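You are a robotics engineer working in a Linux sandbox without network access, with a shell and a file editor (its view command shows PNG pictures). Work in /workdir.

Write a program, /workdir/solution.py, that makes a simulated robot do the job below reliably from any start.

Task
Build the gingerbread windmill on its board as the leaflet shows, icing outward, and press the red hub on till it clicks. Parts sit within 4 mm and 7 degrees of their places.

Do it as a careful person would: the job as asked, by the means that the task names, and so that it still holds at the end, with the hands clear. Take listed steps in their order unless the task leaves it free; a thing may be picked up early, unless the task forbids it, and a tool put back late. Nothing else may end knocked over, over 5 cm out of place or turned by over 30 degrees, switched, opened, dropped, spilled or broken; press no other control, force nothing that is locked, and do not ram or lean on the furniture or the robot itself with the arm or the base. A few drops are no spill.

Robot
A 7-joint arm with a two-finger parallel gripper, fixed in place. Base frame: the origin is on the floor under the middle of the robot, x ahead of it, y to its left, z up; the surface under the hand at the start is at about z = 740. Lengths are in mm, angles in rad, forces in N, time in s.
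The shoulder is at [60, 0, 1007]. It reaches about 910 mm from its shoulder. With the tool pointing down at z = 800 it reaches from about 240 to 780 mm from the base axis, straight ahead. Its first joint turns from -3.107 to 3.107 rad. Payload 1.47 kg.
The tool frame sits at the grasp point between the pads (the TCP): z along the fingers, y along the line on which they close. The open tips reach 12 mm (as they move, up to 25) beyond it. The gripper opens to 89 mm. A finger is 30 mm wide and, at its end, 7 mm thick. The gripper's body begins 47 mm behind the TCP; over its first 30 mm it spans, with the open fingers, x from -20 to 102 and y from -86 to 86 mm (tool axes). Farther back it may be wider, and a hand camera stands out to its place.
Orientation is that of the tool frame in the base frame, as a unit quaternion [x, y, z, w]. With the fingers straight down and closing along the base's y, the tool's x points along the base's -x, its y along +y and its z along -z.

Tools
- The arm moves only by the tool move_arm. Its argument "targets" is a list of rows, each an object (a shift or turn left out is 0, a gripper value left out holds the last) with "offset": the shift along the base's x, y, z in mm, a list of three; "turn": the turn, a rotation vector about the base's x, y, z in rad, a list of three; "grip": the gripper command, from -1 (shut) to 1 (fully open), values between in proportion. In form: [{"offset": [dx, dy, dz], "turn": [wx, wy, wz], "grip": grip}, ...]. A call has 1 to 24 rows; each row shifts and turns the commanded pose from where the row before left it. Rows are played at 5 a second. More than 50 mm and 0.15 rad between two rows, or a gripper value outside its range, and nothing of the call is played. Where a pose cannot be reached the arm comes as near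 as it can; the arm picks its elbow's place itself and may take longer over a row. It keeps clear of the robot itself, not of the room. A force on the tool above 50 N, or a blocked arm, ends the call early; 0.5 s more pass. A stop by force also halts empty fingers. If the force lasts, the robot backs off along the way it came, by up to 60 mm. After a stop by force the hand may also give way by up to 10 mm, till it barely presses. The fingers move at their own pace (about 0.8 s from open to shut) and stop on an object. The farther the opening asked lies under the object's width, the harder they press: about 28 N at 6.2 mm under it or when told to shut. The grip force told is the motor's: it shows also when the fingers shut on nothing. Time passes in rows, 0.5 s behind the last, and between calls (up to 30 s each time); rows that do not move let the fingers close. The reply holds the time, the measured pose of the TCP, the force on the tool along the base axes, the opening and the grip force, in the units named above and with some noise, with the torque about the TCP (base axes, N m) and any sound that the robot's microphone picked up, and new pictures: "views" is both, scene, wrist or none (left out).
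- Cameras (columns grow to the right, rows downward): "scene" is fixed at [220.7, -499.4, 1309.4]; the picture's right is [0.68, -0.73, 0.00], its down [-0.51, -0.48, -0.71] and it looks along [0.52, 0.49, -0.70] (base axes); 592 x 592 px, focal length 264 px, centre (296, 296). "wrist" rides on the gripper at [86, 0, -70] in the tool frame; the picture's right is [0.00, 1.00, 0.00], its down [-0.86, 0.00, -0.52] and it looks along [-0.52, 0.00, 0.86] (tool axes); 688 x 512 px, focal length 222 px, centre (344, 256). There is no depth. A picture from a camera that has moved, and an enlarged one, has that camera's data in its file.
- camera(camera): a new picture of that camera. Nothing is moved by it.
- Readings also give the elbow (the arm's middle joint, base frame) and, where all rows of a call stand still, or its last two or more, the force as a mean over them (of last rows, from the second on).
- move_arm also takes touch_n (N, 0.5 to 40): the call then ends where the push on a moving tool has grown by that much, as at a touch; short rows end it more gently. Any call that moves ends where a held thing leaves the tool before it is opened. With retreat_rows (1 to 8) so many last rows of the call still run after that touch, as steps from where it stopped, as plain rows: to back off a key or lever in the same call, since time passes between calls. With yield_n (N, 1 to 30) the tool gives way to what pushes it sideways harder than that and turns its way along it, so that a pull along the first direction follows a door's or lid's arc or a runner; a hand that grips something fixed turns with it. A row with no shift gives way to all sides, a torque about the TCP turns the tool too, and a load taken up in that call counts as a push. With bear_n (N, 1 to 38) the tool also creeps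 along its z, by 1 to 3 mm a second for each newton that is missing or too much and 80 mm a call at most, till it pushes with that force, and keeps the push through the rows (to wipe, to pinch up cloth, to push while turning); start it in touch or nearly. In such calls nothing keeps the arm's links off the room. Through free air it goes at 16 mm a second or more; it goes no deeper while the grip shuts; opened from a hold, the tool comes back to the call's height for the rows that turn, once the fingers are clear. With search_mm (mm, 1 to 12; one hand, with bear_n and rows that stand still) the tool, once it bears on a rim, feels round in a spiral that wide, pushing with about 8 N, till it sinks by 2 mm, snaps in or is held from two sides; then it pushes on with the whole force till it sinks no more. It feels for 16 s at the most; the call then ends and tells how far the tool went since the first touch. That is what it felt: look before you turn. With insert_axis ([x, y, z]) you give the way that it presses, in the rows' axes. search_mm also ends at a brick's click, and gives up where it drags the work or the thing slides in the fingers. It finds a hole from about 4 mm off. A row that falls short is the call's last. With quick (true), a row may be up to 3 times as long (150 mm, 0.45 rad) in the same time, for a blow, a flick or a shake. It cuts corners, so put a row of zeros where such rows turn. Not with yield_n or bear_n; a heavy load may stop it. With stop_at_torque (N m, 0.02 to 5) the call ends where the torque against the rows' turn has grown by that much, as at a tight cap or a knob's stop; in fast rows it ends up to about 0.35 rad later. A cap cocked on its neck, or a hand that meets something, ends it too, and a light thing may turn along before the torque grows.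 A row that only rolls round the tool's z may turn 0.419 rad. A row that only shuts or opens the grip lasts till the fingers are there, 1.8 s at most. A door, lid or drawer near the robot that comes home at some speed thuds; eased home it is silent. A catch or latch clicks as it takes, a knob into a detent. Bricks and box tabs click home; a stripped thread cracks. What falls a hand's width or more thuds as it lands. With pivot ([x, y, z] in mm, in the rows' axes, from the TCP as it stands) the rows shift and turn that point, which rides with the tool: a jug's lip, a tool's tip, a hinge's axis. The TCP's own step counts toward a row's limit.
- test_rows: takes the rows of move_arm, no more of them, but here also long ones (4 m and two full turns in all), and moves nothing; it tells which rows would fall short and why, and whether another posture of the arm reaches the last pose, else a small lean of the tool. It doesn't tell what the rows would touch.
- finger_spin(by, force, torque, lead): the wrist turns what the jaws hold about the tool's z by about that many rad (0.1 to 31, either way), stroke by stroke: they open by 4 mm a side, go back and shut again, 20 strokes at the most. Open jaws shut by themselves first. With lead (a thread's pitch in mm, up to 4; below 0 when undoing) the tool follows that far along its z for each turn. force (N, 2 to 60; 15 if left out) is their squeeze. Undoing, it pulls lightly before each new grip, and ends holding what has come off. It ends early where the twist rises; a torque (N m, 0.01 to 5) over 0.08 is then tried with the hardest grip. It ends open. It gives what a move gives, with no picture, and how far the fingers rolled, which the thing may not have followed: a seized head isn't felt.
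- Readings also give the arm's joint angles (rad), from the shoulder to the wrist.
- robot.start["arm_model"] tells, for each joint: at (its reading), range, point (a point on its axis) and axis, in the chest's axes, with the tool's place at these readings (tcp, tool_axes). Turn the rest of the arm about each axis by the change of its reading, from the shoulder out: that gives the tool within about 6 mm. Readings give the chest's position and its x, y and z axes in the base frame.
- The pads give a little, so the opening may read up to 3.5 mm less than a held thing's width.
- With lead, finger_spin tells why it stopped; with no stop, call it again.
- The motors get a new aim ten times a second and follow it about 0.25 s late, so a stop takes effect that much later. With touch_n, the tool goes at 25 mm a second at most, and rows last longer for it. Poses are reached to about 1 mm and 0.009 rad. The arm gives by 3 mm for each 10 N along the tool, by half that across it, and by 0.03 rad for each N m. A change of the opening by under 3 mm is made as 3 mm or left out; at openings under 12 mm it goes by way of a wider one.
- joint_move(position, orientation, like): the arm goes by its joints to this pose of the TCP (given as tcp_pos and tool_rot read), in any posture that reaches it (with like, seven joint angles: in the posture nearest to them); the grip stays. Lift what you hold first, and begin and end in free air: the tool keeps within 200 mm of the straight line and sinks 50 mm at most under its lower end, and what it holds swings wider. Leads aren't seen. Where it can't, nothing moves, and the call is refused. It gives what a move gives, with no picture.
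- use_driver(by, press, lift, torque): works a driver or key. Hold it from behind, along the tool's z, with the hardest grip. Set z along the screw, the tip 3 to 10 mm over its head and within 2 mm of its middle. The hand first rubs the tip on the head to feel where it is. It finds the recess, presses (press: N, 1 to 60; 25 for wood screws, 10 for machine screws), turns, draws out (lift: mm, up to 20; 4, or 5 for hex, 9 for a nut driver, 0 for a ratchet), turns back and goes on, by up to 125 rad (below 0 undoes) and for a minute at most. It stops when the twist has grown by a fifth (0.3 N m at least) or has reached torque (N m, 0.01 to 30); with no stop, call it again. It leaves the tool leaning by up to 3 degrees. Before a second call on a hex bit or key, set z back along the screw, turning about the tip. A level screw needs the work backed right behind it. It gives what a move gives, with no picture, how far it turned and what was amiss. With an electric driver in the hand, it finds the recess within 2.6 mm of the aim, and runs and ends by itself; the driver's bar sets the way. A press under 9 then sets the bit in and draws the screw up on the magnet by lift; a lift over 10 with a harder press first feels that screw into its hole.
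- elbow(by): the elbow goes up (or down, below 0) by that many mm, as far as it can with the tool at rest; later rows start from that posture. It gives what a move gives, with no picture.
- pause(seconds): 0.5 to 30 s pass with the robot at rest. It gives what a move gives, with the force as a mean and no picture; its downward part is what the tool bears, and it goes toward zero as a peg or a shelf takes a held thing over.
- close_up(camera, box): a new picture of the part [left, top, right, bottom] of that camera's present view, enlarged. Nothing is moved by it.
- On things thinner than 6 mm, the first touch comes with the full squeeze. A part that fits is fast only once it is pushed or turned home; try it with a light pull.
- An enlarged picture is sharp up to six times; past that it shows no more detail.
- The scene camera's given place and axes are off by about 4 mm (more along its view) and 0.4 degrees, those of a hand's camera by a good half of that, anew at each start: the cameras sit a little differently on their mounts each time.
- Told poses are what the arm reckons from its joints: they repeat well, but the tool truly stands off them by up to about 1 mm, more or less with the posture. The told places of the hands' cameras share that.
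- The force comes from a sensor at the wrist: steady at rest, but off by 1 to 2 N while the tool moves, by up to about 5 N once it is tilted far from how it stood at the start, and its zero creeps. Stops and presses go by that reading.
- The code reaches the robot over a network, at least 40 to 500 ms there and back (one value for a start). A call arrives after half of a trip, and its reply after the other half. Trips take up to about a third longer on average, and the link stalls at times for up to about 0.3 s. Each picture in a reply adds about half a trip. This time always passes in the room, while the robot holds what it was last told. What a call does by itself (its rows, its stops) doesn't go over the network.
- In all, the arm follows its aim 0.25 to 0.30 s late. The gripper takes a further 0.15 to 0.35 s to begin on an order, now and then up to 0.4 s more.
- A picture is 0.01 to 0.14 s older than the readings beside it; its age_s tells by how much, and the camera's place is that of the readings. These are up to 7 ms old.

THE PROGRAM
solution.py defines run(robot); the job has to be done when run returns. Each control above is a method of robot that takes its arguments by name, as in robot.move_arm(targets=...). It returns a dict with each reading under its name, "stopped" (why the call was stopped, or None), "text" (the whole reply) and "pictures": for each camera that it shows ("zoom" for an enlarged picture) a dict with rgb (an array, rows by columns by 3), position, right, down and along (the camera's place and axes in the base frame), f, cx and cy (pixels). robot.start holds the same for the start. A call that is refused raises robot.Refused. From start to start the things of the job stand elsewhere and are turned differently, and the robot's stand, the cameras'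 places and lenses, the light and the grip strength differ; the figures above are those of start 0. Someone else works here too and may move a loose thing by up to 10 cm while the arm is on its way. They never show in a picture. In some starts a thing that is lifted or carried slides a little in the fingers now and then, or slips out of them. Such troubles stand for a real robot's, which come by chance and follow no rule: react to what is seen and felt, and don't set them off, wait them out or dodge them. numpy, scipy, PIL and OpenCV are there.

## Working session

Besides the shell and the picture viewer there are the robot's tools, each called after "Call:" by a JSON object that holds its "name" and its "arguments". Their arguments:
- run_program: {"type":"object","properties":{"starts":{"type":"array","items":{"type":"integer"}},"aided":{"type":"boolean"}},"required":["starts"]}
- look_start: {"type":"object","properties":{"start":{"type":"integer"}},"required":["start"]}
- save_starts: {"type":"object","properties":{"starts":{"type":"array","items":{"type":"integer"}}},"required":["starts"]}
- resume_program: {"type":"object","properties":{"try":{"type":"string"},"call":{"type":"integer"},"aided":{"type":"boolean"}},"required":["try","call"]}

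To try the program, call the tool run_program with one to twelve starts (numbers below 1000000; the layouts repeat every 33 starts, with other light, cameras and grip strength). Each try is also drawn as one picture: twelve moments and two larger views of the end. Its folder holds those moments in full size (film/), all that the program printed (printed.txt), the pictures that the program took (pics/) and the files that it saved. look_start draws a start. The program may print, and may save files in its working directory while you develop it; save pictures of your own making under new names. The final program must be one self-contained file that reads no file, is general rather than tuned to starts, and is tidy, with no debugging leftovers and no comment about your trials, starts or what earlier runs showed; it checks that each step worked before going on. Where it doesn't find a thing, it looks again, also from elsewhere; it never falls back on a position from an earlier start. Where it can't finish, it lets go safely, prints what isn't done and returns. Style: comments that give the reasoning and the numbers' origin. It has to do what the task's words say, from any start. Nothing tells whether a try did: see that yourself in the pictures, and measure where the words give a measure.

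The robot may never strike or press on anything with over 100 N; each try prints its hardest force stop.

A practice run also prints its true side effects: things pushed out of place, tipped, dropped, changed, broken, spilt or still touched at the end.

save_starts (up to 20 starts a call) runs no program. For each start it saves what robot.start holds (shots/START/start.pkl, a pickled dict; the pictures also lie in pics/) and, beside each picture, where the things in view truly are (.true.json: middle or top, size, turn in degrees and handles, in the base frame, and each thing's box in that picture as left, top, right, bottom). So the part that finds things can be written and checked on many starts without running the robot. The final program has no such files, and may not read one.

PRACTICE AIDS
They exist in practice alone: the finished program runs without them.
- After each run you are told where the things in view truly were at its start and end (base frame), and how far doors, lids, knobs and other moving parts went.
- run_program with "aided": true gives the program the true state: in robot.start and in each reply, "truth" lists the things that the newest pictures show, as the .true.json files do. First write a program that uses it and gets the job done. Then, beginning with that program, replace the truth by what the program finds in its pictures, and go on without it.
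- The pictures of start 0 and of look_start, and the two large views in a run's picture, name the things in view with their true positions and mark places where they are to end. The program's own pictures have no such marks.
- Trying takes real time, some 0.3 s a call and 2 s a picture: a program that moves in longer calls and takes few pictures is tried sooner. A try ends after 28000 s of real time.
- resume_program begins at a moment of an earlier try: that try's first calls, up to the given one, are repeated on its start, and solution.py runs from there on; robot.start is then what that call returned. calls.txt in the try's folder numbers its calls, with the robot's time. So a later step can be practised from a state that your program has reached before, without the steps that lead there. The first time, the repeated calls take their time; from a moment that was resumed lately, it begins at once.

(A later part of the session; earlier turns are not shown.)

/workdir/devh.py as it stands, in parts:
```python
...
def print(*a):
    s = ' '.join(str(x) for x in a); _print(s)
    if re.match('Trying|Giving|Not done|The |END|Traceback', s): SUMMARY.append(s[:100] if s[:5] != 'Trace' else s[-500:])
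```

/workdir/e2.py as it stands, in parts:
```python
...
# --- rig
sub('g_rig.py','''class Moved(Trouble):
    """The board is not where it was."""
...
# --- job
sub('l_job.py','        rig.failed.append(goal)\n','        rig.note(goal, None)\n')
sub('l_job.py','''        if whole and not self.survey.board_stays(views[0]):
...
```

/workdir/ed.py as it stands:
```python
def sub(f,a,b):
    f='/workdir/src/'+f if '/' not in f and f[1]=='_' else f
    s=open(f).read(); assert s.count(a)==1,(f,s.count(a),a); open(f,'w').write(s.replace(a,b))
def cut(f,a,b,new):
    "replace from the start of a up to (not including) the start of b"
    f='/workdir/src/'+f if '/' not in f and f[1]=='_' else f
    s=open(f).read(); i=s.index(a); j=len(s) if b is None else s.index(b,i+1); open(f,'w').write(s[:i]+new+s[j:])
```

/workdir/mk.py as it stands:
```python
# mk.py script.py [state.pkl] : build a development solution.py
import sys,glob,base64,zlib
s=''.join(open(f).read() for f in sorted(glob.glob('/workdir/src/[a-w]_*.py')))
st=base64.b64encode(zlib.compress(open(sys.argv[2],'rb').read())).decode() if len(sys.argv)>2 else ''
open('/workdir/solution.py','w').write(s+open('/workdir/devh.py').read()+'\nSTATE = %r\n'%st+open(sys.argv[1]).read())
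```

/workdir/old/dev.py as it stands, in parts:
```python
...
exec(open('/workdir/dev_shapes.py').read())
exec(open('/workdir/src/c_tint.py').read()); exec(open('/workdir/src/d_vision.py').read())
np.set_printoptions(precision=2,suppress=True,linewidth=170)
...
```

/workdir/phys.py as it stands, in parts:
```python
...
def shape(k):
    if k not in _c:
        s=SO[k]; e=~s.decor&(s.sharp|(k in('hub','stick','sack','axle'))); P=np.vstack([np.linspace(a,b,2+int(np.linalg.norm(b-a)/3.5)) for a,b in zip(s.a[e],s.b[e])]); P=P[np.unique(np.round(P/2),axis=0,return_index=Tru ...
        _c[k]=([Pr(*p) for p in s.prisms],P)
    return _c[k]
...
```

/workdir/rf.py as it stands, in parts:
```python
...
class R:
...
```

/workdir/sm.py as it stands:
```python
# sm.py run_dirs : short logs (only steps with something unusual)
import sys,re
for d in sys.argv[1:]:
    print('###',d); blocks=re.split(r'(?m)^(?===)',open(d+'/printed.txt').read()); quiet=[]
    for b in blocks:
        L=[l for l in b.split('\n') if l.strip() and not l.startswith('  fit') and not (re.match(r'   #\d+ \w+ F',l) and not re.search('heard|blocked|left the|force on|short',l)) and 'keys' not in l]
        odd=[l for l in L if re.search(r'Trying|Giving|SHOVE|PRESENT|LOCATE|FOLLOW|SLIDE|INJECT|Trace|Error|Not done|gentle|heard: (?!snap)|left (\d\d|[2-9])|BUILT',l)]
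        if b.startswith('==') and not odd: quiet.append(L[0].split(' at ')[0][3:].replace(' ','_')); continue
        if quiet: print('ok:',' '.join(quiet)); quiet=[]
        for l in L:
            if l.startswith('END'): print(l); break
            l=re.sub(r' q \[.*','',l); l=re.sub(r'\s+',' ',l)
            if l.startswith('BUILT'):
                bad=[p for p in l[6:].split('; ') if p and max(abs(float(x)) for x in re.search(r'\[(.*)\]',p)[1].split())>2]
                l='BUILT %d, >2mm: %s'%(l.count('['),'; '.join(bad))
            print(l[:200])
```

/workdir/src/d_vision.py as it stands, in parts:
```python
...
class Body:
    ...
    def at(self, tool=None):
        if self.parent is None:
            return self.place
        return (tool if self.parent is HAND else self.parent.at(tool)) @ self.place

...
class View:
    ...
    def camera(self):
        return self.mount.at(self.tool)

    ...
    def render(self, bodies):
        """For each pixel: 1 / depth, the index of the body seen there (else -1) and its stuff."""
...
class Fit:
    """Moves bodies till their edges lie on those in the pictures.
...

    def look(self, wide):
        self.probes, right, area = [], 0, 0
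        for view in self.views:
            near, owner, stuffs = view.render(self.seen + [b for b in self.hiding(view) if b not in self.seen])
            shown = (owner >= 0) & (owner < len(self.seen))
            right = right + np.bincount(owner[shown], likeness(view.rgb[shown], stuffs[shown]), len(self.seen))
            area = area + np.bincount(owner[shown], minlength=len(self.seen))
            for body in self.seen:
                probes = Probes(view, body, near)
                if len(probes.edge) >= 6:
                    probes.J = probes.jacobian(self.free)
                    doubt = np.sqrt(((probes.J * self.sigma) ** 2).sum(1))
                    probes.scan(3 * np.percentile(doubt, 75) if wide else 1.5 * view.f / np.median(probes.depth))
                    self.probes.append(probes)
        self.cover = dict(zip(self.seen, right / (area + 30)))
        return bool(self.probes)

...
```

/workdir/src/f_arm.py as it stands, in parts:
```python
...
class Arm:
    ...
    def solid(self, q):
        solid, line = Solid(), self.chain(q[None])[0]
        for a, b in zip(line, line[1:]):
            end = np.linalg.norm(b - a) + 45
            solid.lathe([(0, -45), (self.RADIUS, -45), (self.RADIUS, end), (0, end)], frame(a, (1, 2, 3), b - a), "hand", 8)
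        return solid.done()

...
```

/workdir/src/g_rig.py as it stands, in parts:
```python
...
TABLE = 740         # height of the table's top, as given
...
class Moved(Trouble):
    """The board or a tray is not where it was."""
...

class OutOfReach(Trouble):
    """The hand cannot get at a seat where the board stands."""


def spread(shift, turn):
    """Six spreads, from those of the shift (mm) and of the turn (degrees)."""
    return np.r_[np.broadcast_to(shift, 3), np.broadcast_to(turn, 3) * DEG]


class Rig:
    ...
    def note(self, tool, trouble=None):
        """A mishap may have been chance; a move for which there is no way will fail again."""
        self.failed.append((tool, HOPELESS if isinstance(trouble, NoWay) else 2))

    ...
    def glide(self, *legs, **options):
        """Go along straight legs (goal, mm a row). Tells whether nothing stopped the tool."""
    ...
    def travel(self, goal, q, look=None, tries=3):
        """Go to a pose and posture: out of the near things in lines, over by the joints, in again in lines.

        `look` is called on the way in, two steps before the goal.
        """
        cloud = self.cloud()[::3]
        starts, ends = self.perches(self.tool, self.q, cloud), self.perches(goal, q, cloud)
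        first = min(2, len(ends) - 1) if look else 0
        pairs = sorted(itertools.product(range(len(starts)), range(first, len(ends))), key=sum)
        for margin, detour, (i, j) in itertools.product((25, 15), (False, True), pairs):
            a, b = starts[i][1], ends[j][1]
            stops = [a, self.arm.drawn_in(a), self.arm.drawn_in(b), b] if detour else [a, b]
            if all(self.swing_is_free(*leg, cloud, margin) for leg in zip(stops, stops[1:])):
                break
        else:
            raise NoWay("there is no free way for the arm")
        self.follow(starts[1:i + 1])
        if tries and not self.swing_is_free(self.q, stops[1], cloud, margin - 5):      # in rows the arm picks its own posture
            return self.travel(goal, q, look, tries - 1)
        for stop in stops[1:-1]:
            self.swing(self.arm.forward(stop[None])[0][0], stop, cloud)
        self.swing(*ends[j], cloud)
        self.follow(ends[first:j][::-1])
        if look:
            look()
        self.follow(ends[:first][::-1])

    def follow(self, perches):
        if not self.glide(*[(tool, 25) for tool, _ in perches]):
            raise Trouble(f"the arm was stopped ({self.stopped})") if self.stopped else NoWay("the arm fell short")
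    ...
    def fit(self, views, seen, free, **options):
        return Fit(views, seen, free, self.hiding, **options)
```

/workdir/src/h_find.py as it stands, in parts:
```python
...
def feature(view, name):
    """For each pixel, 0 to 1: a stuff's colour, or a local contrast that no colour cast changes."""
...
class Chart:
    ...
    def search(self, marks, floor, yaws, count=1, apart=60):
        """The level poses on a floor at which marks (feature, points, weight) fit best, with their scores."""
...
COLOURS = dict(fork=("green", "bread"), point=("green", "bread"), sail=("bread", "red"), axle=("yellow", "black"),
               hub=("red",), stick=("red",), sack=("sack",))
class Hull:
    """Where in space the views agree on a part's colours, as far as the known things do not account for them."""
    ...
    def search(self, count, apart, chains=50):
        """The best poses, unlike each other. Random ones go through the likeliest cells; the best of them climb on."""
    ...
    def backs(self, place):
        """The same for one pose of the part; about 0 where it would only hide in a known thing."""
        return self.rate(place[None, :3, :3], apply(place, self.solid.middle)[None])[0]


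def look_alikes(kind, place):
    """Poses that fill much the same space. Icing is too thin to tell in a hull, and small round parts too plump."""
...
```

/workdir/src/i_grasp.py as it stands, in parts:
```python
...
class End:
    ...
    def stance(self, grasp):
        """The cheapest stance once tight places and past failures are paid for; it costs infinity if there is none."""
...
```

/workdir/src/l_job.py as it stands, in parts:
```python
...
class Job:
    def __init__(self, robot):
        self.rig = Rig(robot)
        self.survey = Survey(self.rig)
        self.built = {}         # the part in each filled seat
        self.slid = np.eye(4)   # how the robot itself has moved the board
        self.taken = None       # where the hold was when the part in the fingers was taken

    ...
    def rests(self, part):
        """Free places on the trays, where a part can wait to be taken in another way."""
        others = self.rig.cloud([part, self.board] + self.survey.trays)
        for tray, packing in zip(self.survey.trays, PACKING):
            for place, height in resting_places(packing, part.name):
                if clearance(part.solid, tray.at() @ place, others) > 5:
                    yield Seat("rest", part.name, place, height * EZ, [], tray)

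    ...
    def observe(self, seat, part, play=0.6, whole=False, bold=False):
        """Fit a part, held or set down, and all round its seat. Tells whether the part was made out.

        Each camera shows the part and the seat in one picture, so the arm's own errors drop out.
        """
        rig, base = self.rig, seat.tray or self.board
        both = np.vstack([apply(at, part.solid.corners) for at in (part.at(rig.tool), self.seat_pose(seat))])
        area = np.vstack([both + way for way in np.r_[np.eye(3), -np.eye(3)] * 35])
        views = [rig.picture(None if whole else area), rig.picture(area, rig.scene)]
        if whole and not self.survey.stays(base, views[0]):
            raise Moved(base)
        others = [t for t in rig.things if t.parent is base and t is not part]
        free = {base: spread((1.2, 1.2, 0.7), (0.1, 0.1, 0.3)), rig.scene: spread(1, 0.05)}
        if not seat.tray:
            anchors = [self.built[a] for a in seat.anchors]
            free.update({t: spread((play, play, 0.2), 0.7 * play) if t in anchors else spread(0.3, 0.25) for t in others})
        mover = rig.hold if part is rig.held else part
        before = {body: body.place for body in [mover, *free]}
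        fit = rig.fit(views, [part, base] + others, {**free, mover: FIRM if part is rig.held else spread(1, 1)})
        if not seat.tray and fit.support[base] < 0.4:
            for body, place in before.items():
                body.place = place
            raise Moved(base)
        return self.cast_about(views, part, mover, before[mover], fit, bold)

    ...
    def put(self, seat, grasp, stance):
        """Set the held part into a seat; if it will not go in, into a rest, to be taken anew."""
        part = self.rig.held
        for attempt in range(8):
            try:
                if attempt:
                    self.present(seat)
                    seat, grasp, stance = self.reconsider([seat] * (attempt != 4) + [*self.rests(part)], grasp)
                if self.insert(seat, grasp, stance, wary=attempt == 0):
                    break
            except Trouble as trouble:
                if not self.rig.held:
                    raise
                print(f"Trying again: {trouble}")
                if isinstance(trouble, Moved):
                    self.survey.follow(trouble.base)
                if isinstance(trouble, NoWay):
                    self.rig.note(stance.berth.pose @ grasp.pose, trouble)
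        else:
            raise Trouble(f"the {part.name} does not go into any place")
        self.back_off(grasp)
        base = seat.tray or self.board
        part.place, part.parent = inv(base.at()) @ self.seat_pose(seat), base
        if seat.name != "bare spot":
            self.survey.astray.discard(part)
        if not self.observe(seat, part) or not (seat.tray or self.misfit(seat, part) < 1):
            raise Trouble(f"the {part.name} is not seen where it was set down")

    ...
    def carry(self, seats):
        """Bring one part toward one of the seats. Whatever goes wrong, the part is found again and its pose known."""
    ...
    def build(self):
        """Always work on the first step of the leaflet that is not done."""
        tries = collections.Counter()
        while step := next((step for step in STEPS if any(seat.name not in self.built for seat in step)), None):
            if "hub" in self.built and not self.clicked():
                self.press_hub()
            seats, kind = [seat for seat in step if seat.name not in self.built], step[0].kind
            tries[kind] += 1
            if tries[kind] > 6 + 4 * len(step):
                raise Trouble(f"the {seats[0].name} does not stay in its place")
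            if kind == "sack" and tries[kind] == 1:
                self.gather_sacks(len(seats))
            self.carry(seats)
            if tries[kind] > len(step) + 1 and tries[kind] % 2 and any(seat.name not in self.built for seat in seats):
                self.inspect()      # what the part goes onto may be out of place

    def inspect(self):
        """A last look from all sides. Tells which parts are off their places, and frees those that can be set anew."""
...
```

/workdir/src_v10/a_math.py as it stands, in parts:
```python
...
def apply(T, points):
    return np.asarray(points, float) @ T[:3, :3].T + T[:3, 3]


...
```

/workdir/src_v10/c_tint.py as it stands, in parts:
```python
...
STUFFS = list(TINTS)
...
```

```bash
cd /workdir && python3 - <<'E'
from ed import *
sub('d_vision.py','''    def look(self, wide):''','''    def lacks(self, body):
        """Whether the body is plainly not there, though it would be in sight."""
        return self.length[body] > 100 and self.support[body] < 0.15 and self.cover[body] < 0.35

    def look(self, wide):''')
sub('g_rig.py','''class OutOfReach(Trouble):''','''class Unseated(Trouble):
    """A part that was in its seat is no longer there."""


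class OutOfReach(Trouble):''')
sub('g_rig.py','''        self.follow(ends[:first][::-1])

    def follow(self, perches):
        if not self.glide(*[(tool, 25) for tool, _ in perches]):''','''        self.follow(ends[:first][::-1], touch_n=5)

    def follow(self, perches, **options):
        if not self.glide(*[(tool, 25) for tool, _ in perches], **options):''')
sub('l_job.py','''            raise Moved(base)
        return self.cast_about''','''            raise Moved(base)
        for name, other in self.built.items():
            if part is rig.held and other in others and fit.lacks(other) and other not in self.missed:
                self.missed.append(other)
                raise Unseated(f"the {name} is no longer in its place")
        return self.cast_about''')
sub('l_job.py','''        self.slid = np.eye(4)   #''','''        self.missed = []        # parts that have gone missing from their seats
        self.slid = np.eye(4)   #''')
sub('l_job.py','''                if isinstance(trouble, NoWay):
                    self.rig.note(stance.berth.pose @ grasp.pose, trouble)
''','''                if isinstance(trouble, NoWay):
                    self.rig.note(stance.berth.pose @ grasp.pose, trouble)
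                if isinstance(trouble, Unseated):
                    seat = next(self.rests(part), seat)
''')
sub('l_job.py','''            self.carry(seats)
            if tries[kind] > len(step) + 1 and tries[kind] % 2 and any(seat.name not in self.built for seat in seats):
                self.inspect()      # what the part goes onto may be out of place
''','''            missed = len(self.missed)
            self.carry(seats)
            stuck = tries[kind] > len(step) + 1 and tries[kind] % 2 and any(seat.name not in self.built for seat in seats)
            if stuck or self.missed[missed:]:
                self.inspect()      # what the part goes onto may be out of place
''')
E
sed -n '/== sack at call 711/,/== inspect/p' runs/050_start78/printed.txt | cut -c1-200 | sed -n '12,75p' | grep -v "sup sack 0.[5-9].* 0\.[0-9]s$"; sed -n '/== roof at call 324/,/LOCATE/p' runs/050_start78/printed.txt | cut -c1-220 | tail -9
```

```text
  fit421 #730 hold[-3.0 -0.4 1.0 -0.2 2.1 0.0] | sup sack 0.29/240 c0.78 0.3s
  fit422 #730 hold[0.0 -0.1 -0.0 -0.1 0.2 0.0] | sup sack 0.30/243 c0.77 0.3s
  fit423 #730 hold[-1.8 0.4 -3.5 0.1 2.0 -0.0] | sup sack 0.26/250 c0.71 0.3s
  fit424 #730 hold[-4.1 -0.3 -3.1 -0.0 5.5 -0.0] | sup sack 0.29/235 c0.78 0.3s
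  fit425 #734 hold[-0.2 -0.1 0.1 -0.1 -0.2 0.0] | sup sack 0.70/120 c0.83 board 0.75/2244 c0.98 1.2s
  fit430 #734 hold[-1.0 -0.1 -0.7 -0.0 2.9 -0.0] | sup sack 0.27/134 c0.70 0.3s
  fit431 #734 hold[0.0 -0.1 0.1 -0.0 1.0 -0.0] | sup sack 0.26/136 c0.69 0.3s
  fit432 #734 hold[-4.4 0.0 -3.4 0.0 0.2 0.0] | sup sack 0.22/123 c0.68 0.3s
  fit433 #734 hold[-2.2 -0.0 -2.3 -0.1 2.4 0.0] | sup sack 0.25/147 c0.72 0.3s
   #738 move_arm F [1.  0.6 0.1] open 27.2 stopped in row 5: TOUCH
   left -0.8 open 27.2
  fit434 #743 sack[0.6 -0.2 -0.3 -0.0 0.1 0.1] | sup sack 0.92/125 c0.96 board 0.74/2152 c0.97 1.1s
== left sack at call 744 t 1178
 take sack w28 g 0.46 at [ 2.    0.   34.72] depth 30 cost 0.02 tilt 20 q [0.65 0.26 0.04 2.28 0.25 0.89 0.47]
  fit437 #750 tray[-1.5 0.7 -0.4 -0.0 0.0 0.2] | sup tray 0.81/1305 c0.98 sack 0.33/159 c0.90 0.1s
  fit438 #753 sack[-0.7 -1.1 0.1 0.0 -0.0 0.0] | sup sack 0.02/160 c0.60 0.1s
Trying again: the sack is not as it was seen
 LOCATE sack near [335. 274. 767.] #753
   found at [345. 199. 767.] y [-0.12  0.99 -0.  ] z [-0.01  0.    1.  ] tray
== left sack at call 776 t 1245
 take sack w28 g 0.46 at [ 2.    0.   34.72] depth 30 cost 0.00 tilt 20 q [ 0.62  0.19 -0.    2.37 -0.02  0.92 -0.01]
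  fit479 #780 tray[-1.5 0.4 0.0 -0.0 0.0 0.2] | sup tray 0.69/1566 c0.94 sack 0.40/168 c0.86 0.2s
   gentle 26.9 open 27.2 grip 0.5 True
   #791 move_arm F [ 0.4  1.  -0.4] open 27.2 stopped in row 1: the held thing left the tool; the commanded pose is now the measured one
Trying again: the sack slipped out of the fingers
 LOCATE sack near [344. 199. 770.] #793
   found at [344. 200. 767.] y [-0.1   0.99  0.  ] z [-0.01 -0.    1.  ] tray
== left sack at call 816 t 1324
 take sack w28 g 0.46 at [ 2.    0.   34.72] depth 30 cost 0.01 tilt 20 q [ 0.62  0.19 -0.    2.37 -0.01  0.92 -0.01]
  fit520 #820 tray[-1.9 0.4 -0.2 -0.0 0.0 0.3] | sup tray 0.70/1585 c0.95 sack 0.36/166 c0.87 0.2s
   gentle 26.9 open 26.2 grip 0.6 True
 put left sack cost 0.41 tilt 20 q [-0.68  0.1   0.06  2.51  0.52  0.7   0.86]
  fit522 #841 board[-0.1 0.2 0.0 0.0 0.0 0.1] | sup board 0.75/1892 c0.98 gable 0.82/410 c0.79 0.6s
  fit523 #841 hold[-0.1 -0.1 -0.2 -0.0 -0.2 -0.0] | sup sack 0.74/163 c0.86 board 0.83/2380 c0.98 1.2s
  fit528 #841 hold[1.4 -0.2 -3.0 0.1 3.5 -0.0] | sup sack 0.34/188 c0.70 0.3s
  fit529 #841 hold[-0.1 -0.1 -0.0 0.0 0.8 -0.0] | sup sack 0.33/187 c0.70 0.3s
  fit154 #346 hold[-0.4 0.0 0.2 -0.1 0.5 0.1] | sup roof 0.95/168 c0.82 0.2s
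  fit155 #346 hold[-0.0 -0.0 0.0 -0.0 0.0 0.0] | sup roof 0.95/168 c0.82 0.2s
   #350 move_arm F [0.  0.5 1.1] open 6.7 stopped in row 5: TOUCH
   left 0.8 open 6.7
  fit156 #355 roof[0.4 -0.3 -0.2 -0.1 0.2 0.3] | sup roof 0.55/297 c0.61 board 0.80/2361 c0.99 0.7s
  fit157 #355 roof[1.4 10.4 -2.3 -0.5 -2.1 -12.1] | sup roof 0.64/239 c0.88 0.2s
  fit158 #355 roof[-0.2 0.5 -0.7 -0.0 -0.3 -0.6] | sup roof 0.65/238 c0.88 0.2s
Trying again: the roof is not seen where it was set down
 LOCATE roof near [486. -85. 882.] #355
```

```bash
cd /workdir && cat s4.py; python3 mk.py s4.py runs/050_start43/state_221.pkl
```

```text
def script(job, whole):
    whole()
```

Call:
{"name": "resume_program", "arguments": {"try": "050_start43", "call": 221}}

```text
start 43: the program ran to its end; ended at 1188 s after 285 calls; force stops 0; side effects: none; picture: runs/052_start43/film.png
truly, at the start (base frame, mm): iced windmill board middle [390.0, 38.0, 750.0], turned -93.0 degrees; gingerbread wall middle [471.0, 436.0, 798.0], turned -93.0 degrees; gingerbread gable middle [556.0, 445.0, 823.0], turned -93.0 degrees; gingerbread roof middle [464.0, 286.0, 785.0], turned -93.0 degrees; forked gingerbread tree middle [387.0, 465.0, 784.0], turned -93.0 degrees; pointed gingerbread tree middle [382.0, 365.0, 794.0], turned -93.0 degrees; gingerbread fence middle [378.0, 265.0, 769.0], turned -93.0 degrees; marzipan sack middle [413.0, 537.0, 759.0], turned 33.0 degrees; gingerbread wall middle [532.0, -213.0, 798.0], turned -89.0 degrees; gingerbread gable middle [536.0, -368.0, 823.0], turned -89.0 degrees; gingerbread roof middle [451.0, -370.0, 785.0], turned -89.0 degrees; forked gingerbread tree middle [447.0, -220.0, 784.0], turned -89.0 degrees; pointed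 gingerbread tree middle [366.0, -392.0, 794.0], turned -89.0 degrees; gingerbread fence middle [286.0, -384.0, 769.0], turned -89.0 degrees; marzipan sack middle [291.0, 421.0, 767.0], turned -156.0 degrees; gingerbread sail cross middle [548.0, 279.0, 822.0], turned -93.0 degrees
truly, at the end (base frame, mm): iced windmill board middle [390.0, 38.0, 750.0], turned -93.0 degrees; gingerbread wall middle [418.0, 2.0, 804.0], turned -3.0 degrees; gingerbread gable middle [456.0, 33.0, 829.0], turned 87.0 degrees; gingerbread roof middle [464.0, 286.0, 785.0], turned -93.0 degrees; forked gingerbread tree middle [387.0, 465.0, 784.0], turned -93.0 degrees; pointed gingerbread tree middle [382.0, 365.0, 794.0], turned -93.0 degrees; gingerbread fence middle [378.0, 265.0, 769.0], turned -93.0 degrees; marzipan sack middle [413.0, 537.0, 759.0], turned 33.0 degrees; gingerbread wall middle [422.0, 70.0, 804.0], turned 177.0 degrees; gingerbread gable middle [384.0, 38.0, 829.0], turned -93.0 degrees; gingerbread roof middle [451.0, -370.0, 785.0], turned -89.0 degrees; forked gingerbread tree middle [447.0, -220.0, 784.0], turned -89.0 degrees; pointed gingerbread tree middle [366.0, -392.0, 794.0], turned -89.0 degrees; gingerbread fence middle [286.0, -384.0, 769.0], turned -89.0 degrees; marzipan sack middle [291.0, 421.0, 767.0], turned -156.0 degrees; gingerbread sail cross middle [549.0, 279.0, 822.0], turned -93.0 degrees
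s place, hub not in its place, left roof not in its place, right roof not in
END call 498 t 1187.9
```

```bash
cd /workdir && python3 sm.py runs/052_start43 | cut -c1-200 | head -60
```

```text
### runs/052_start43
== sail at call 222 t 455
 take sail w7 g 0.34 at [-36.39 0. 57.37] depth 34 cost 0.01 tilt 15
 put sail cost 0.08 tilt 105
Trying again: the axle is no longer in its place
 PRESENT
 left -0.4 open 6.8
== inspect at call 266 t 544
 LOCATE axle near [401. 37. 877.] #278
Looking everything over: a axle was not found
== inspect at call 377 t 854
 LOCATE axle near [399. 37. 877.] #387
Giving up: a axle was not found
Not done: sail not in its place, hub not in its place, left roof not in its place, right roof not in its place, stick not in its place, left fork not in its place, right fork not in its place, left po
BUILT 5, >2mm: axle [399.1 23.5 758.9] 93
END call 498 t 1187.9
```

View /workdir/runs/052_start43/film.png

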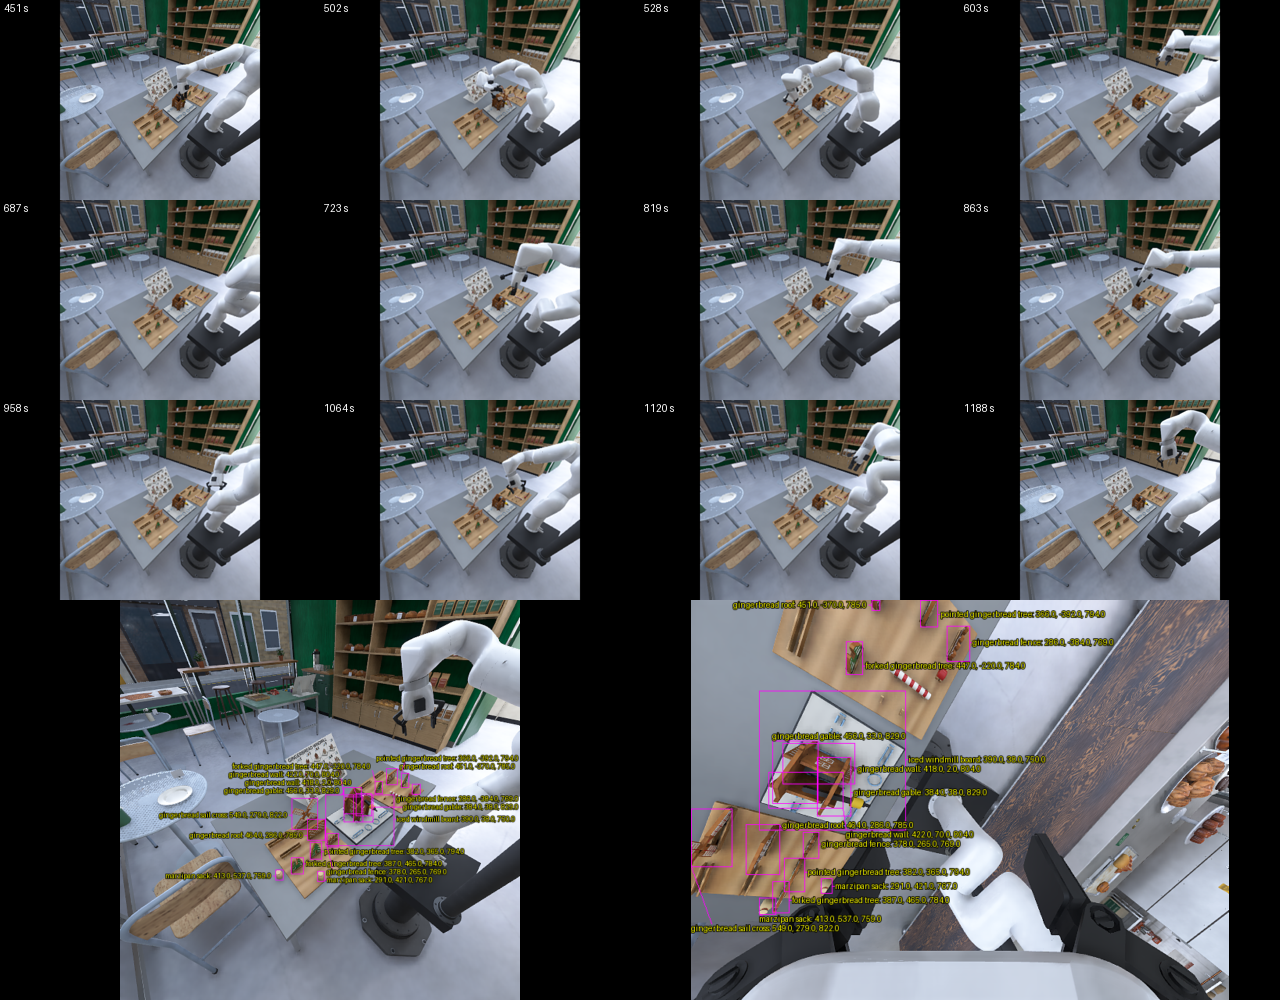

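```bash
cd /workdir && sed -n '/== inspect at call 266/,/Looking every/p' runs/052_start43/printed.txt | cut -c1-200 | head -24; cat src/h_find.py | sed -n '/^class Hull/,$p'
```

```text
== inspect at call 266 t 544
  fit24 #278 board[0.0 -0.1 -0.0 0.0 -0.0 -0.0] | sup board 0.79/3003 c0.98 gable 0.83/288 c0.82 0.5s
  fit25 #278 board[0.1 -0.5 0.3 -0.0 0.0 0.1]; scene[0.7 0.6 -2.3 -0.0 -0.1 0.1] | sup board 0.81/12550 c0.97 gable 0.82/1170 c0.86 1.8s
 LOCATE axle near [401.  37. 877.] #278
  fit27 #288 axle[-2.9 -2.5 -3.8 1.4 0.5 -1.9] | sup axle 0.18/929 c0.70 0.6s
  fit58 #308 axle[-0.6 0.8 8.6 1.0 0.4 -0.1] | sup axle 0.09/1142 c0.68 0.4s
  fit82 #319 axle[12.1 -1.4 -4.9 11.8 1.0 -3.4] | sup axle 0.09/1219 c0.66 0.5s
  fit106 #344 axle[-0.5 0.3 -0.9 -0.2 0.0 -1.3] | sup axle 0.04/1220 c0.71 0.5s
  fit130 #355 axle[2.4 3.5 -2.1 -7.1 0.4 -8.4] | sup axle 0.07/1163 c0.66 0.4s
  fit154 #376 axle[-11.5 -1.4 -8.6 -2.1 -7.8 -0.6] | sup axle 0.29/1169 c0.65 0.4s
Looking everything over: a axle was not found
class Hull:
    """Where in space the views agree on a part's colours, as far as the known things do not account for them."""

    def __init__(self, views, known, kind, centre, reach, height, cell):
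        self.solid, self.cell, self.flat, self.maps = SOLIDS[kind], cell, kind in GROOVES, []
        low, size = np.r_[centre[:2] - reach, TABLE], (2 * reach, 2 * reach, height)
        grid = np.stack(np.meshgrid(*(np.arange(a, a + b, cell) for a, b in zip(low, size)), indexing="ij"), -1)
        colours, self.grid = COLOURS.get(kind, ("bread",)), grid.reshape(len(grid), -1, 3)
        for view in views:
            near, _, stuffs = view.render(known(view))
            scale = view.f / np.linalg.norm(view.camera()[:3, 3] - np.r_[centre[:2], TABLE])
            # Stripes of icing, up to 10 mm wide, count as the part; a known thing of its colour tells nothing.
            alike = np.float32(np.max([feature(view, name) for name in colours], 0))
            alike = cv2.morphologyEx(alike, cv2.MORPH_CLOSE, np.ones((int(np.clip(5 * scale, 1, 8)) * 2 + 1,) * 2, np.uint8))
            taken = cv2.dilate(np.uint8(np.isin(stuffs, [STUFFS.index(name) for name in colours])), np.ones((5, 5), np.uint8))
            self.maps.append((view, near, cv2.GaussianBlur((2 - taken) * alike - 1, (0, 0), max(0.5, 0.2 * cell * scale))))
        body = self.solid.cloud - self.solid.middle
        self.tree = cKDTree(body)
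        self.body = body[np.unique(np.round(body / (np.ptp(body, axis=0).max() / 14)), axis=0, return_index=True)[1]]

    @staticmethod
    def evidence(view, near, image, points):
        """What a view says (-1 to 1) of the part being at these points: nothing if they are hidden."""
        pixels, depth = view.project(points)
        inside = view.inside(pixels, depth)
        seen = inside & ((depth - 6) * view.sample(near, pixels) < 1)
        return seen * view.sample(image, pixels) - 0.25 * ~inside

    def rate(self, turns, middles):
        """How much of the colour poses explain, in whole faces of the part. A biscuit seen edge-on explains little."""
        points, total = self.body @ turns.transpose(0, 2, 1) + middles[:, None], 0
        for view, *maps in self.maps:
            facing = np.abs(np.sum(unit(view.camera()[:3, 3] - middles) * turns[:, :, 1], 1))
            total = total + self.evidence(view, *maps, points).mean(1) * (0.15 + facing if self.flat else 1)
        return total - np.maximum(TABLE - points[..., 2].min(1), 0) / 20

    def search(self, count, apart, chains=50):
        """The best poses, unlike each other. Random ones go through the likeliest cells; the best of them climb on."""
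        random = np.random.default_rng(0)
        evidence = sum((self.evidence(*entry, self.grid) for entry in self.maps), np.zeros(self.grid.shape[:2]))
        seeds = self.grid.reshape(-1, 3)[np.argsort(-evidence.ravel())[:int(2e5 / self.cell ** 3)]]
        turns = Rotation.from_quat(random.normal(size=(8000, 4))).as_matrix()
        middles = random.choice(seeds, 8000) - np.einsum("kij,kj->ki", turns, random.choice(self.body, 8000))
        best = np.argsort(-self.rate(turns, middles))[:chains]
        for step in np.geomspace(1, 0.08, 36):
            jolt = random.normal(size=(chains, 30, 6)) * random.random((chains, 30, 1)) * step * spread(12, 25)
            jolt[:, 0] = 0
            jolt[:, 1:5, 4] = random.uniform(-np.pi, np.pi, (chains, 4))      # spins in a biscuit's plane
            turns = np.repeat(turns[best], 30, 0) @ Rotation.from_rotvec(jolt.reshape(-1, 6)[:, 3:]).as_matrix()
            middles = np.repeat(middles[best], 30, 0) + jolt.reshape(-1, 6)[:, :3]
            score = self.rate(turns, middles)
            best = score.reshape(chains, 30).argmax(1) + 30 * np.arange(chains)
        found = []
        for k in sorted(best, key=lambda k: -score[k]):
            place = frame(middles[k], turns[k][:, 0], turns[k][:, 2])
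            if score[k] > 0.1 and all(self.tree.query(apply(inv(T) @ place, self.body))[0].max() > apart for T in found):
                found.append(place)
        return [place @ pose(-self.solid.middle) for place in found[:count]]

    def forget(self, place):
        """Strike out the colour that a part in this pose accounts for."""
        for view, _, image in self.maps:
            covered = cv2.dilate(np.uint8(view.render([Body("part", self.solid, place)])[1] == 0), np.ones((7, 7), np.uint8))
            np.minimum(image, 0, image, where=covered > 0)

    def backs(self, place):
        """The same for one pose of the part; about 0 where it would only hide in a known thing."""
        return self.rate(place[None, :3, :3], apply(place, self.solid.middle)[None])[0]


def look_alikes(kind, place):
    """Poses that fill much the same space. Icing is too thin to tell in a hull, and small round parts too plump."""
    solid = SOLIDS[kind]
    middle = apply(place, solid.middle)
    if kind in ("sack", "hub"):
        axes = [EZ, -EZ] + [level(angle * DEG) for angle in range(0, 360, 30)]
        upright = pose(turn=EX * np.pi / 2) if kind == "hub" else np.eye(4)
        return [frame(middle, np.cross(axis, (1, 2, 3)), axis) @ upright @ pose(-solid.middle) for axis in axes]
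    angles = dict(wall=(0, 90, 180, 270), roof=(0,), fence=(0, 180), axle=(0, 30, 60)).get(kind, (0,))
    flips = (0, 180) if kind in ("wall", "gable", "roof") else (0,)
    return [place @ pose(solid.middle, EY * angle * DEG) @ pose(turn=EZ * flip * DEG) @ pose(-solid.middle)
            for angle in angles for flip in flips]
```

```bash
cd /workdir && sed -n '1,/^class Hull/p' src/h_find.py | sed -n '/^def feature/,/^class Chart/p;/^COLOURS/p'; cat src/c_tint.py; cat > t52.py <<'E'
from rf import *
r=R('runs/052_start43/fit027.pkl'); part=r.seen[0]
known=lambda v:[t for t in r.things+v.robot if t is not part]
print(len(r.views), part.at()[:3,3])
spot=np.array([401,37,877.])
h=Hull(r.views,known,'axle',spot,120,200,4)
ims=[]
for v,near,im in h.maps: ims.append(np.vstack([np.clip(v.rgb,0,255)[:512,:592],np.repeat((im[:512,:592,None]+1)*127,3,2)]))
Image.fromarray(np.uint8(np.hstack(ims))).resize((1776,768)).save('m.png')
for p in h.search(6,25): print(apply(p,part.solid.middle),p[:3,1],h.backs(p))
E
python3 t52.py
```

```text
def feature(view, name):
    """For each pixel, 0 to 1: a stuff's colour, or a local contrast that no colour cast changes."""
    logs = np.log(cv2.GaussianBlur(view.rgb, (0, 0), 0.7) + 6)
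    light, patch = logs.mean(-1), np.ones((11, 11), np.uint8)
    if name == "bluish":
        blue = logs[..., 2] - logs[..., 0]
        return np.clip((cv2.morphologyEx(blue, cv2.MORPH_TOPHAT, patch) - 0.05) / 0.15, 0, 1) * (
            blue > np.median(blue))
    dark = np.clip((cv2.morphologyEx(light, cv2.MORPH_BLACKHAT, patch) - 0.05) / 0.3, 0, 1)
    if name == "dark":
        return dark
    if name == "print":     # from -1, so that what is out of sight (0) counts neither way
        paper = likeness(cv2.dilate(view.rgb, patch), STUFFS.index("paper"))
        return 2 * cv2.erode(paper * np.minimum(8 * cv2.blur(dark, (21, 21)), 1), np.ones((15, 15), np.uint8)) - 1
    alike = likeness(cv2.GaussianBlur(view.rgb, (0, 0), 0.7), STUFFS.index(name))
    if name == "sack":
        # Marzipan is yellower than paper (0.15 against 0.06), and by some 0.17 less orange than wood.
        yellow, not_wood = logs @ np.float32([-1, 2, -1]) - 0.08, lemon(logs) - view.mount.wood_tint - 0.05
        return alike * np.clip(np.minimum(yellow / 0.05, not_wood / 0.06), 0, 1)
    return alike * view.mount.not_wood[shades(view)] if name == "bread" else alike


class Chart:
COLOURS = dict(fork=("green", "bread"), point=("green", "bread"), sail=("bread", "red"), axle=("yellow", "black"),

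# Colours under white light, as ranges of log(R/G), log(G/B) and log(brightest channel).
TINTS = {
    "none":   ((-9, -9, 0), (9, 9, 9)),
    "bread":  ((0.38, 0.38, 3.2), (0.85, 1.10, 5.6)),
    "icing":  ((-0.08, -0.10, 4.4), (0.12, 0.18, 5.7)),
    "rail":   ((-0.45, -0.35, 3.3), (-0.10, -0.06, 5.6)),
    "green":  ((-0.95, 0.25, 3.2), (-0.25, 0.95, 5.5)),
    "red":    ((0.75, -0.45, 3.5), (2.00, 0.25, 5.6)),
    "yellow": ((0.02, 0.90, 4.0), (0.40, 2.60, 5.7)),
    "black":  ((-0.15, -0.18, 0.0), (0.25, 0.25, 4.4)),
    "sack":   ((0.05, 0.19, 4.3), (0.16, 0.36, 5.7)),
    "wood":   ((0.19, 0.25, 3.9), (0.34, 0.45, 5.6)),
    "paper":  ((-0.04, -0.02, 4.2), (0.12, 0.22, 5.7)),
    "hand":   ((-9, -9, 0), (9, 9, 9)),
    "white piping": ((-0.10, -0.10, 4.2), (0.28, 0.35, 5.7)),
    "red piping":   ((0.20, -0.45, 3.5), (2.00, 0.25, 5.6)),
}
STUFFS = list(TINTS)
TINT_LOW, TINT_HIGH = np.array(list(TINTS.values()), np.float32).transpose(1, 0, 2)
4 [320.04  52.9  878.77]Traceback (most recent call last):
  File "/workdir/t52.py", line 9, in <module>
    Image.fromarray(np.uint8(np.hstack(ims))).resize((1776,768)).save('m.png')
    ^^^^^
NameError: name 'Image' is not defined
```

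View /workdir/m.png

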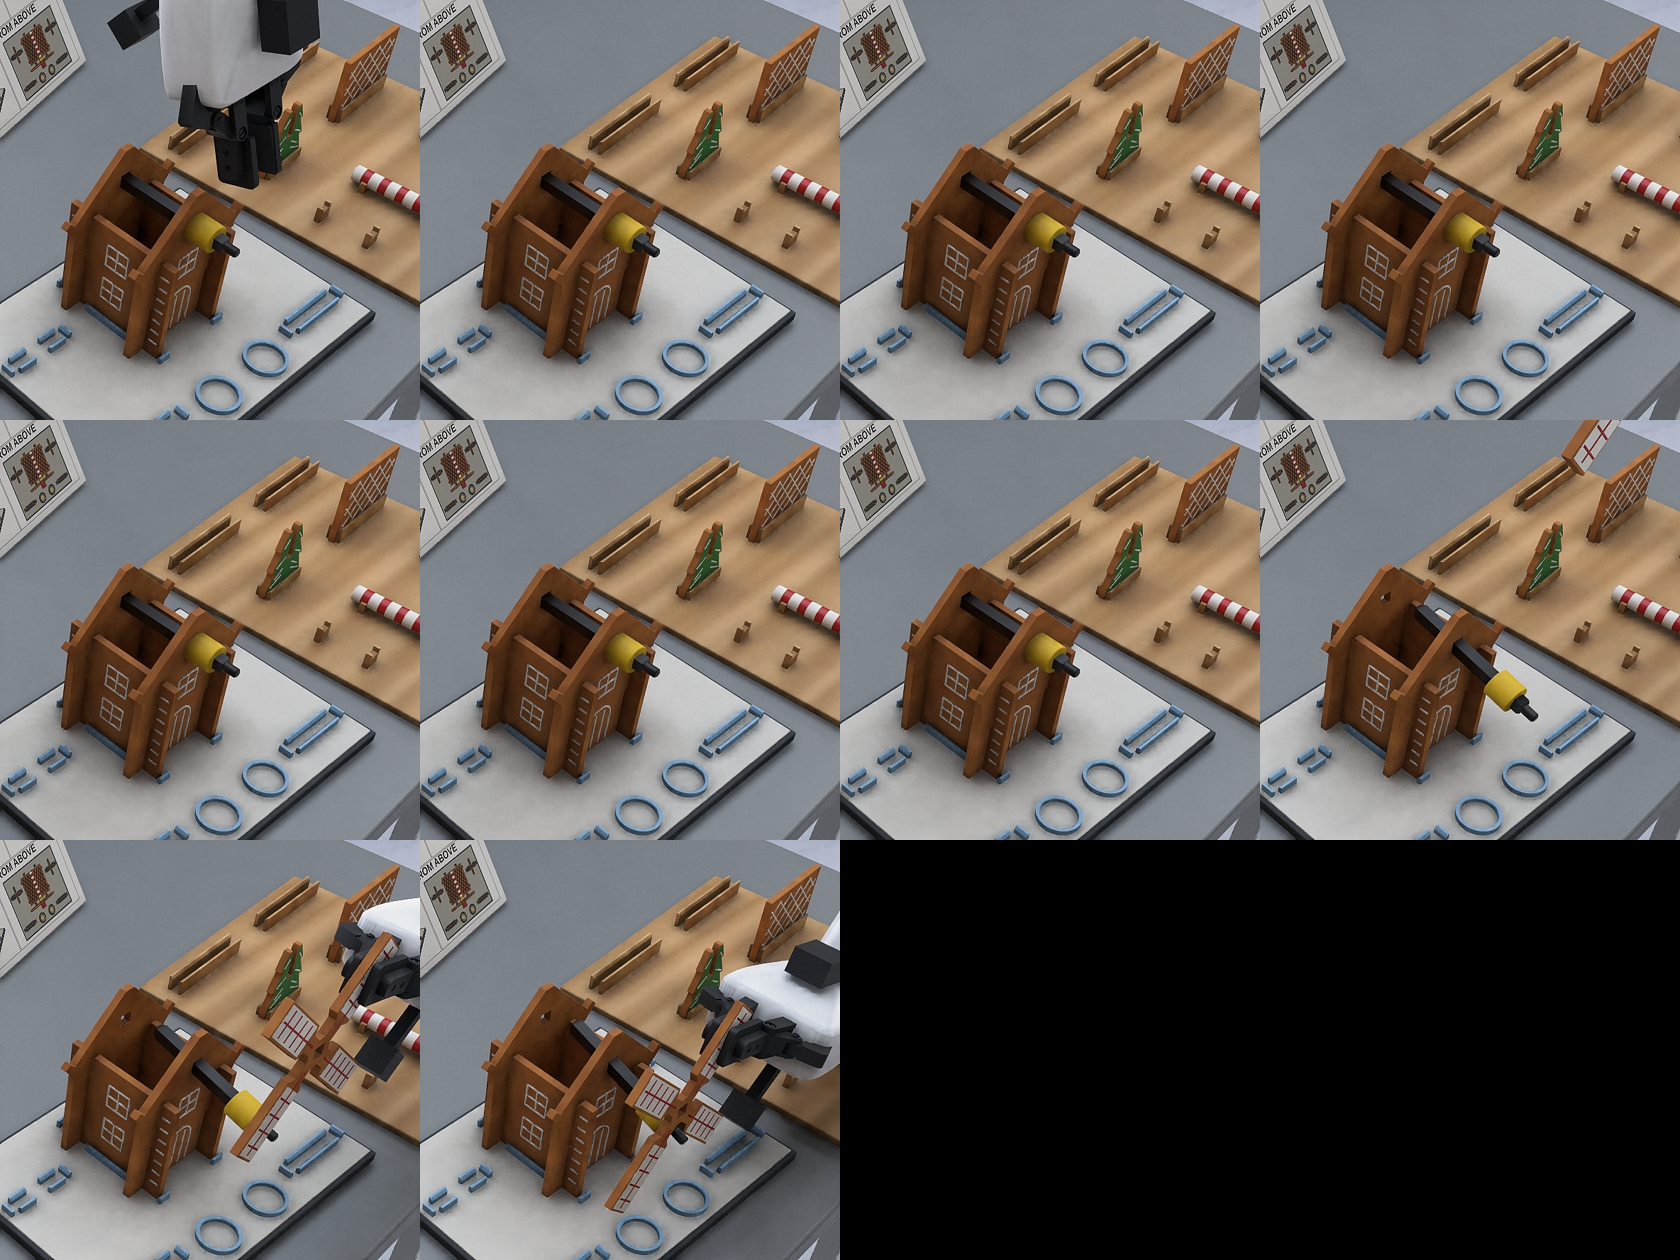

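```bash
cd /workdir && sed -i '1a from PIL import Image' t52.py && python3 t52.py
```

```text
4 [320.04  52.9  878.77]
[318.83  70.08 894.79] [-0.19  0.73  0.66] 3.0946044623851776
[296.89  16.27 888.05] [-0.58 -0.61 -0.54] 2.956866552233696
[318.75  52.91 876.92] [ 0.19 -0.66 -0.73] 2.941634748528401
[290.16  56.83 863.94] [-0.65 -0.19 -0.74] 2.9238132384559075
[293.23  35.74 856.45] [-0.96 -0.08 -0.27] 2.87415237948638
[295.34  55.41 858.98] [-0.95  0.28 -0.16] 2.869503815225932
```

View /workdir/m.png

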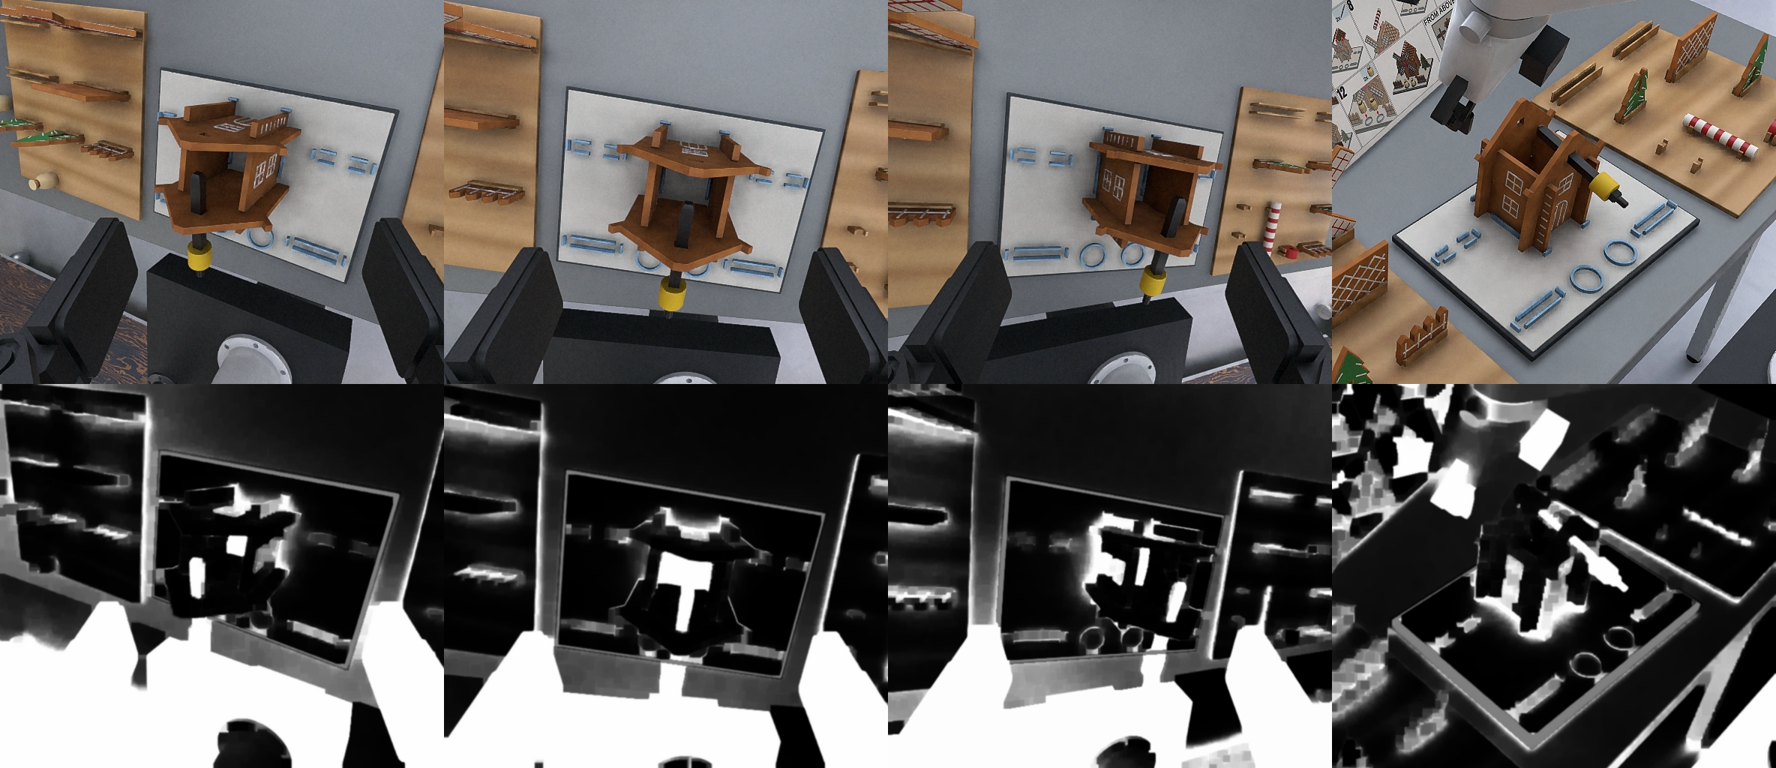

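```bash
cd /workdir && grep -n -B3 -A3 "^COLOURS" src/h_find.py; python3 - <<'E'
from ed import *
cut('h_find.py','''        colours, self.grid = COLOURS.get''','''    @staticmethod
    def evidence''','''        self.grid, body = grid.reshape(len(grid), -1, 3), self.solid.cloud - self.solid.middle
        self.tree = cKDTree(body)
        self.body = body[np.unique(np.round(body / (np.ptp(body, axis=0).max() / 14)), axis=0, return_index=True)[1]]
        # Much else is as black as the axle's shaft, so there the yellow collar counts apart and leads the search.
        self.lead = np.hypot(self.body[:, 0], self.body[:, 2]) > (9 if kind == "axle" else -1)
        zones = [(COLOURS.get(kind, ("bread",)), self.lead)] + [(("black",), ~self.lead)] * (kind == "axle")
        for view in views:
            near, _, stuffs = view.render(known(view))
            scale = view.f / np.linalg.norm(view.camera()[:3, 3] - np.r_[centre[:2], TABLE])
            for colours, zone in zones:
                # Stripes of icing, up to 10 mm wide, count as the part; a known thing of its colour tells nothing.
                alike = np.float32(np.max([feature(view, name) for name in colours], 0))
                alike = cv2.morphologyEx(alike, cv2.MORPH_CLOSE, np.ones((int(np.clip(5 * scale, 1, 8)) * 2 + 1,) * 2, np.uint8))
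                taken = cv2.dilate(np.uint8(np.isin(stuffs, [STUFFS.index(name) for name in colours])), np.ones((5, 5), np.uint8))
                self.maps.append((zone, view, near, cv2.GaussianBlur((2 - taken) * alike - 1, (0, 0), max(0.5, 0.2 * cell * scale))))

''')
sub('h_find.py','''        for view, *maps in self.maps:
''','''        for zone, view, *maps in self.maps:
''')
sub('h_find.py','self.evidence(view, *maps, points).mean(1)','self.evidence(view, *maps, points[:, zone]).mean(1)')
sub('h_find.py','''        evidence = sum((self.evidence(*entry, self.grid) for entry in self.maps), np.zeros(self.grid.shape[:2]))
''','''        evidence = sum((self.evidence(*entry, self.grid) for zone, *entry in self.maps if zone is self.lead),
                       np.zeros(self.grid.shape[:2]))
''')
sub('h_find.py','random.choice(self.body, 8000)','random.choice(self.body[self.lead], 8000)')
sub('h_find.py','for view, _, image in self.maps:','for _, view, _, image in self.maps:')
sub('h_find.py','axle=("yellow", "black")','axle=("yellow",)')
E
cat > t52.py <<'E'
from rf import *
import sys
for f in sys.argv[1:]:
    r=R(f); part=r.seen[0]
    known=lambda v:[t for t in r.things+v.robot if t is not part]
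    spot=apply(r.by['board'].at(),(0,0,120))
    h=Hull(r.views,known,'axle',spot,120,200,4)
    for p in h.search(4,25):
        out=[]
        for q in look_alikes('axle',p):
            part.place,part.parent=q,None
            Fit(r.views,[part],{part:spread(4,8)},lambda v:r.things+v.robot); fit=Fit(r.views,[part],{part:spread(2,4)},lambda v:r.things+v.robot)
            out.append('%.2f/c%.2f'%(fit.support[part],fit.cover[part]))
        print(apply(p,part.solid.middle),p[:3,1],'%.2f'%h.backs(p),out,apply(part.place,part.solid.middle))
E
python3 t52.py runs/052_start43/fit027.pkl
```

```text
138-
139-
140-# The colours that give a part away. Icing is left out: the table and the board look the same.
141:COLOURS = dict(fork=("green", "bread"), point=("green", "bread"), sail=("bread", "red"), axle=("yellow", "black"),
142-               hub=("red",), stick=("red",), sack=("sack",))
143-
144-
[307.05  61.14 873.03] [-0.85  0.49  0.17] 3.83 ['0.26/c0.73', '0.37/c0.76', '0.27/c0.69'] [304.82  53.75 866.47]
[298.91  48.39 858.02] [-0.98  0.18 -0.1 ] 3.81 ['0.38/c0.79', '0.41/c0.76', '0.42/c0.76'] [299.75  42.08 858.81]
[298.53  37.04 862.79] [-1.   -0.01 -0.01] 3.66 ['0.40/c0.77', '0.40/c0.77', '0.39/c0.76'] [299.83  41.63 858.46]
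[314.2   64.24 881.75] [-0.61  0.59  0.52] 3.39 ['0.26/c0.71', '0.25/c0.71', '0.24/c0.70'] [308.74  59.02 877.76]
```

```bash
cd /workdir && python3 - <<'E'
from ed import *
sub('h_find.py','''                self.maps.append((zone,''','''                if zone is not self.lead:       # nor does a black area that is over twice as wide as the shaft
                    taken |= cv2.morphologyEx(alike, cv2.MORPH_OPEN, np.ones((int(30 * scale),) * 2, np.uint8)) > 0.5
                self.maps.append((zone,''')
E
python3 t52.py runs/052_start43/fit027.pkl; grep -l "LOCATE axle" runs/*/printed.txt
```

```text
[364.53  38.73 868.72] [ 0.96 -0.06  0.26] 2.93 ['0.75/c0.79', '0.75/c0.79', '0.75/c0.79'] [364.8   38.47 869.54]
[300.08  44.87 854.82] [-0.98  0.08 -0.2 ] 1.72 ['0.39/c0.78', '0.41/c0.76', '0.42/c0.76'] [299.73  41.98 858.89]
[309.87  62.06 877.29] [-0.75  0.53  0.39] 1.71 ['0.27/c0.72', '0.28/c0.74', '0.26/c0.72'] [305.43  57.58 872.9 ]
[361.23  32.54 849.48] [ 0.87 -0.12 -0.49] 1.23 ['0.39/c0.58', '0.52/c0.66', '0.72/c0.74'] [364.85  38.39 869.64]
runs/046_start12/printed.txt
runs/050_start43/printed.txt
runs/052_start43/printed.txt
```

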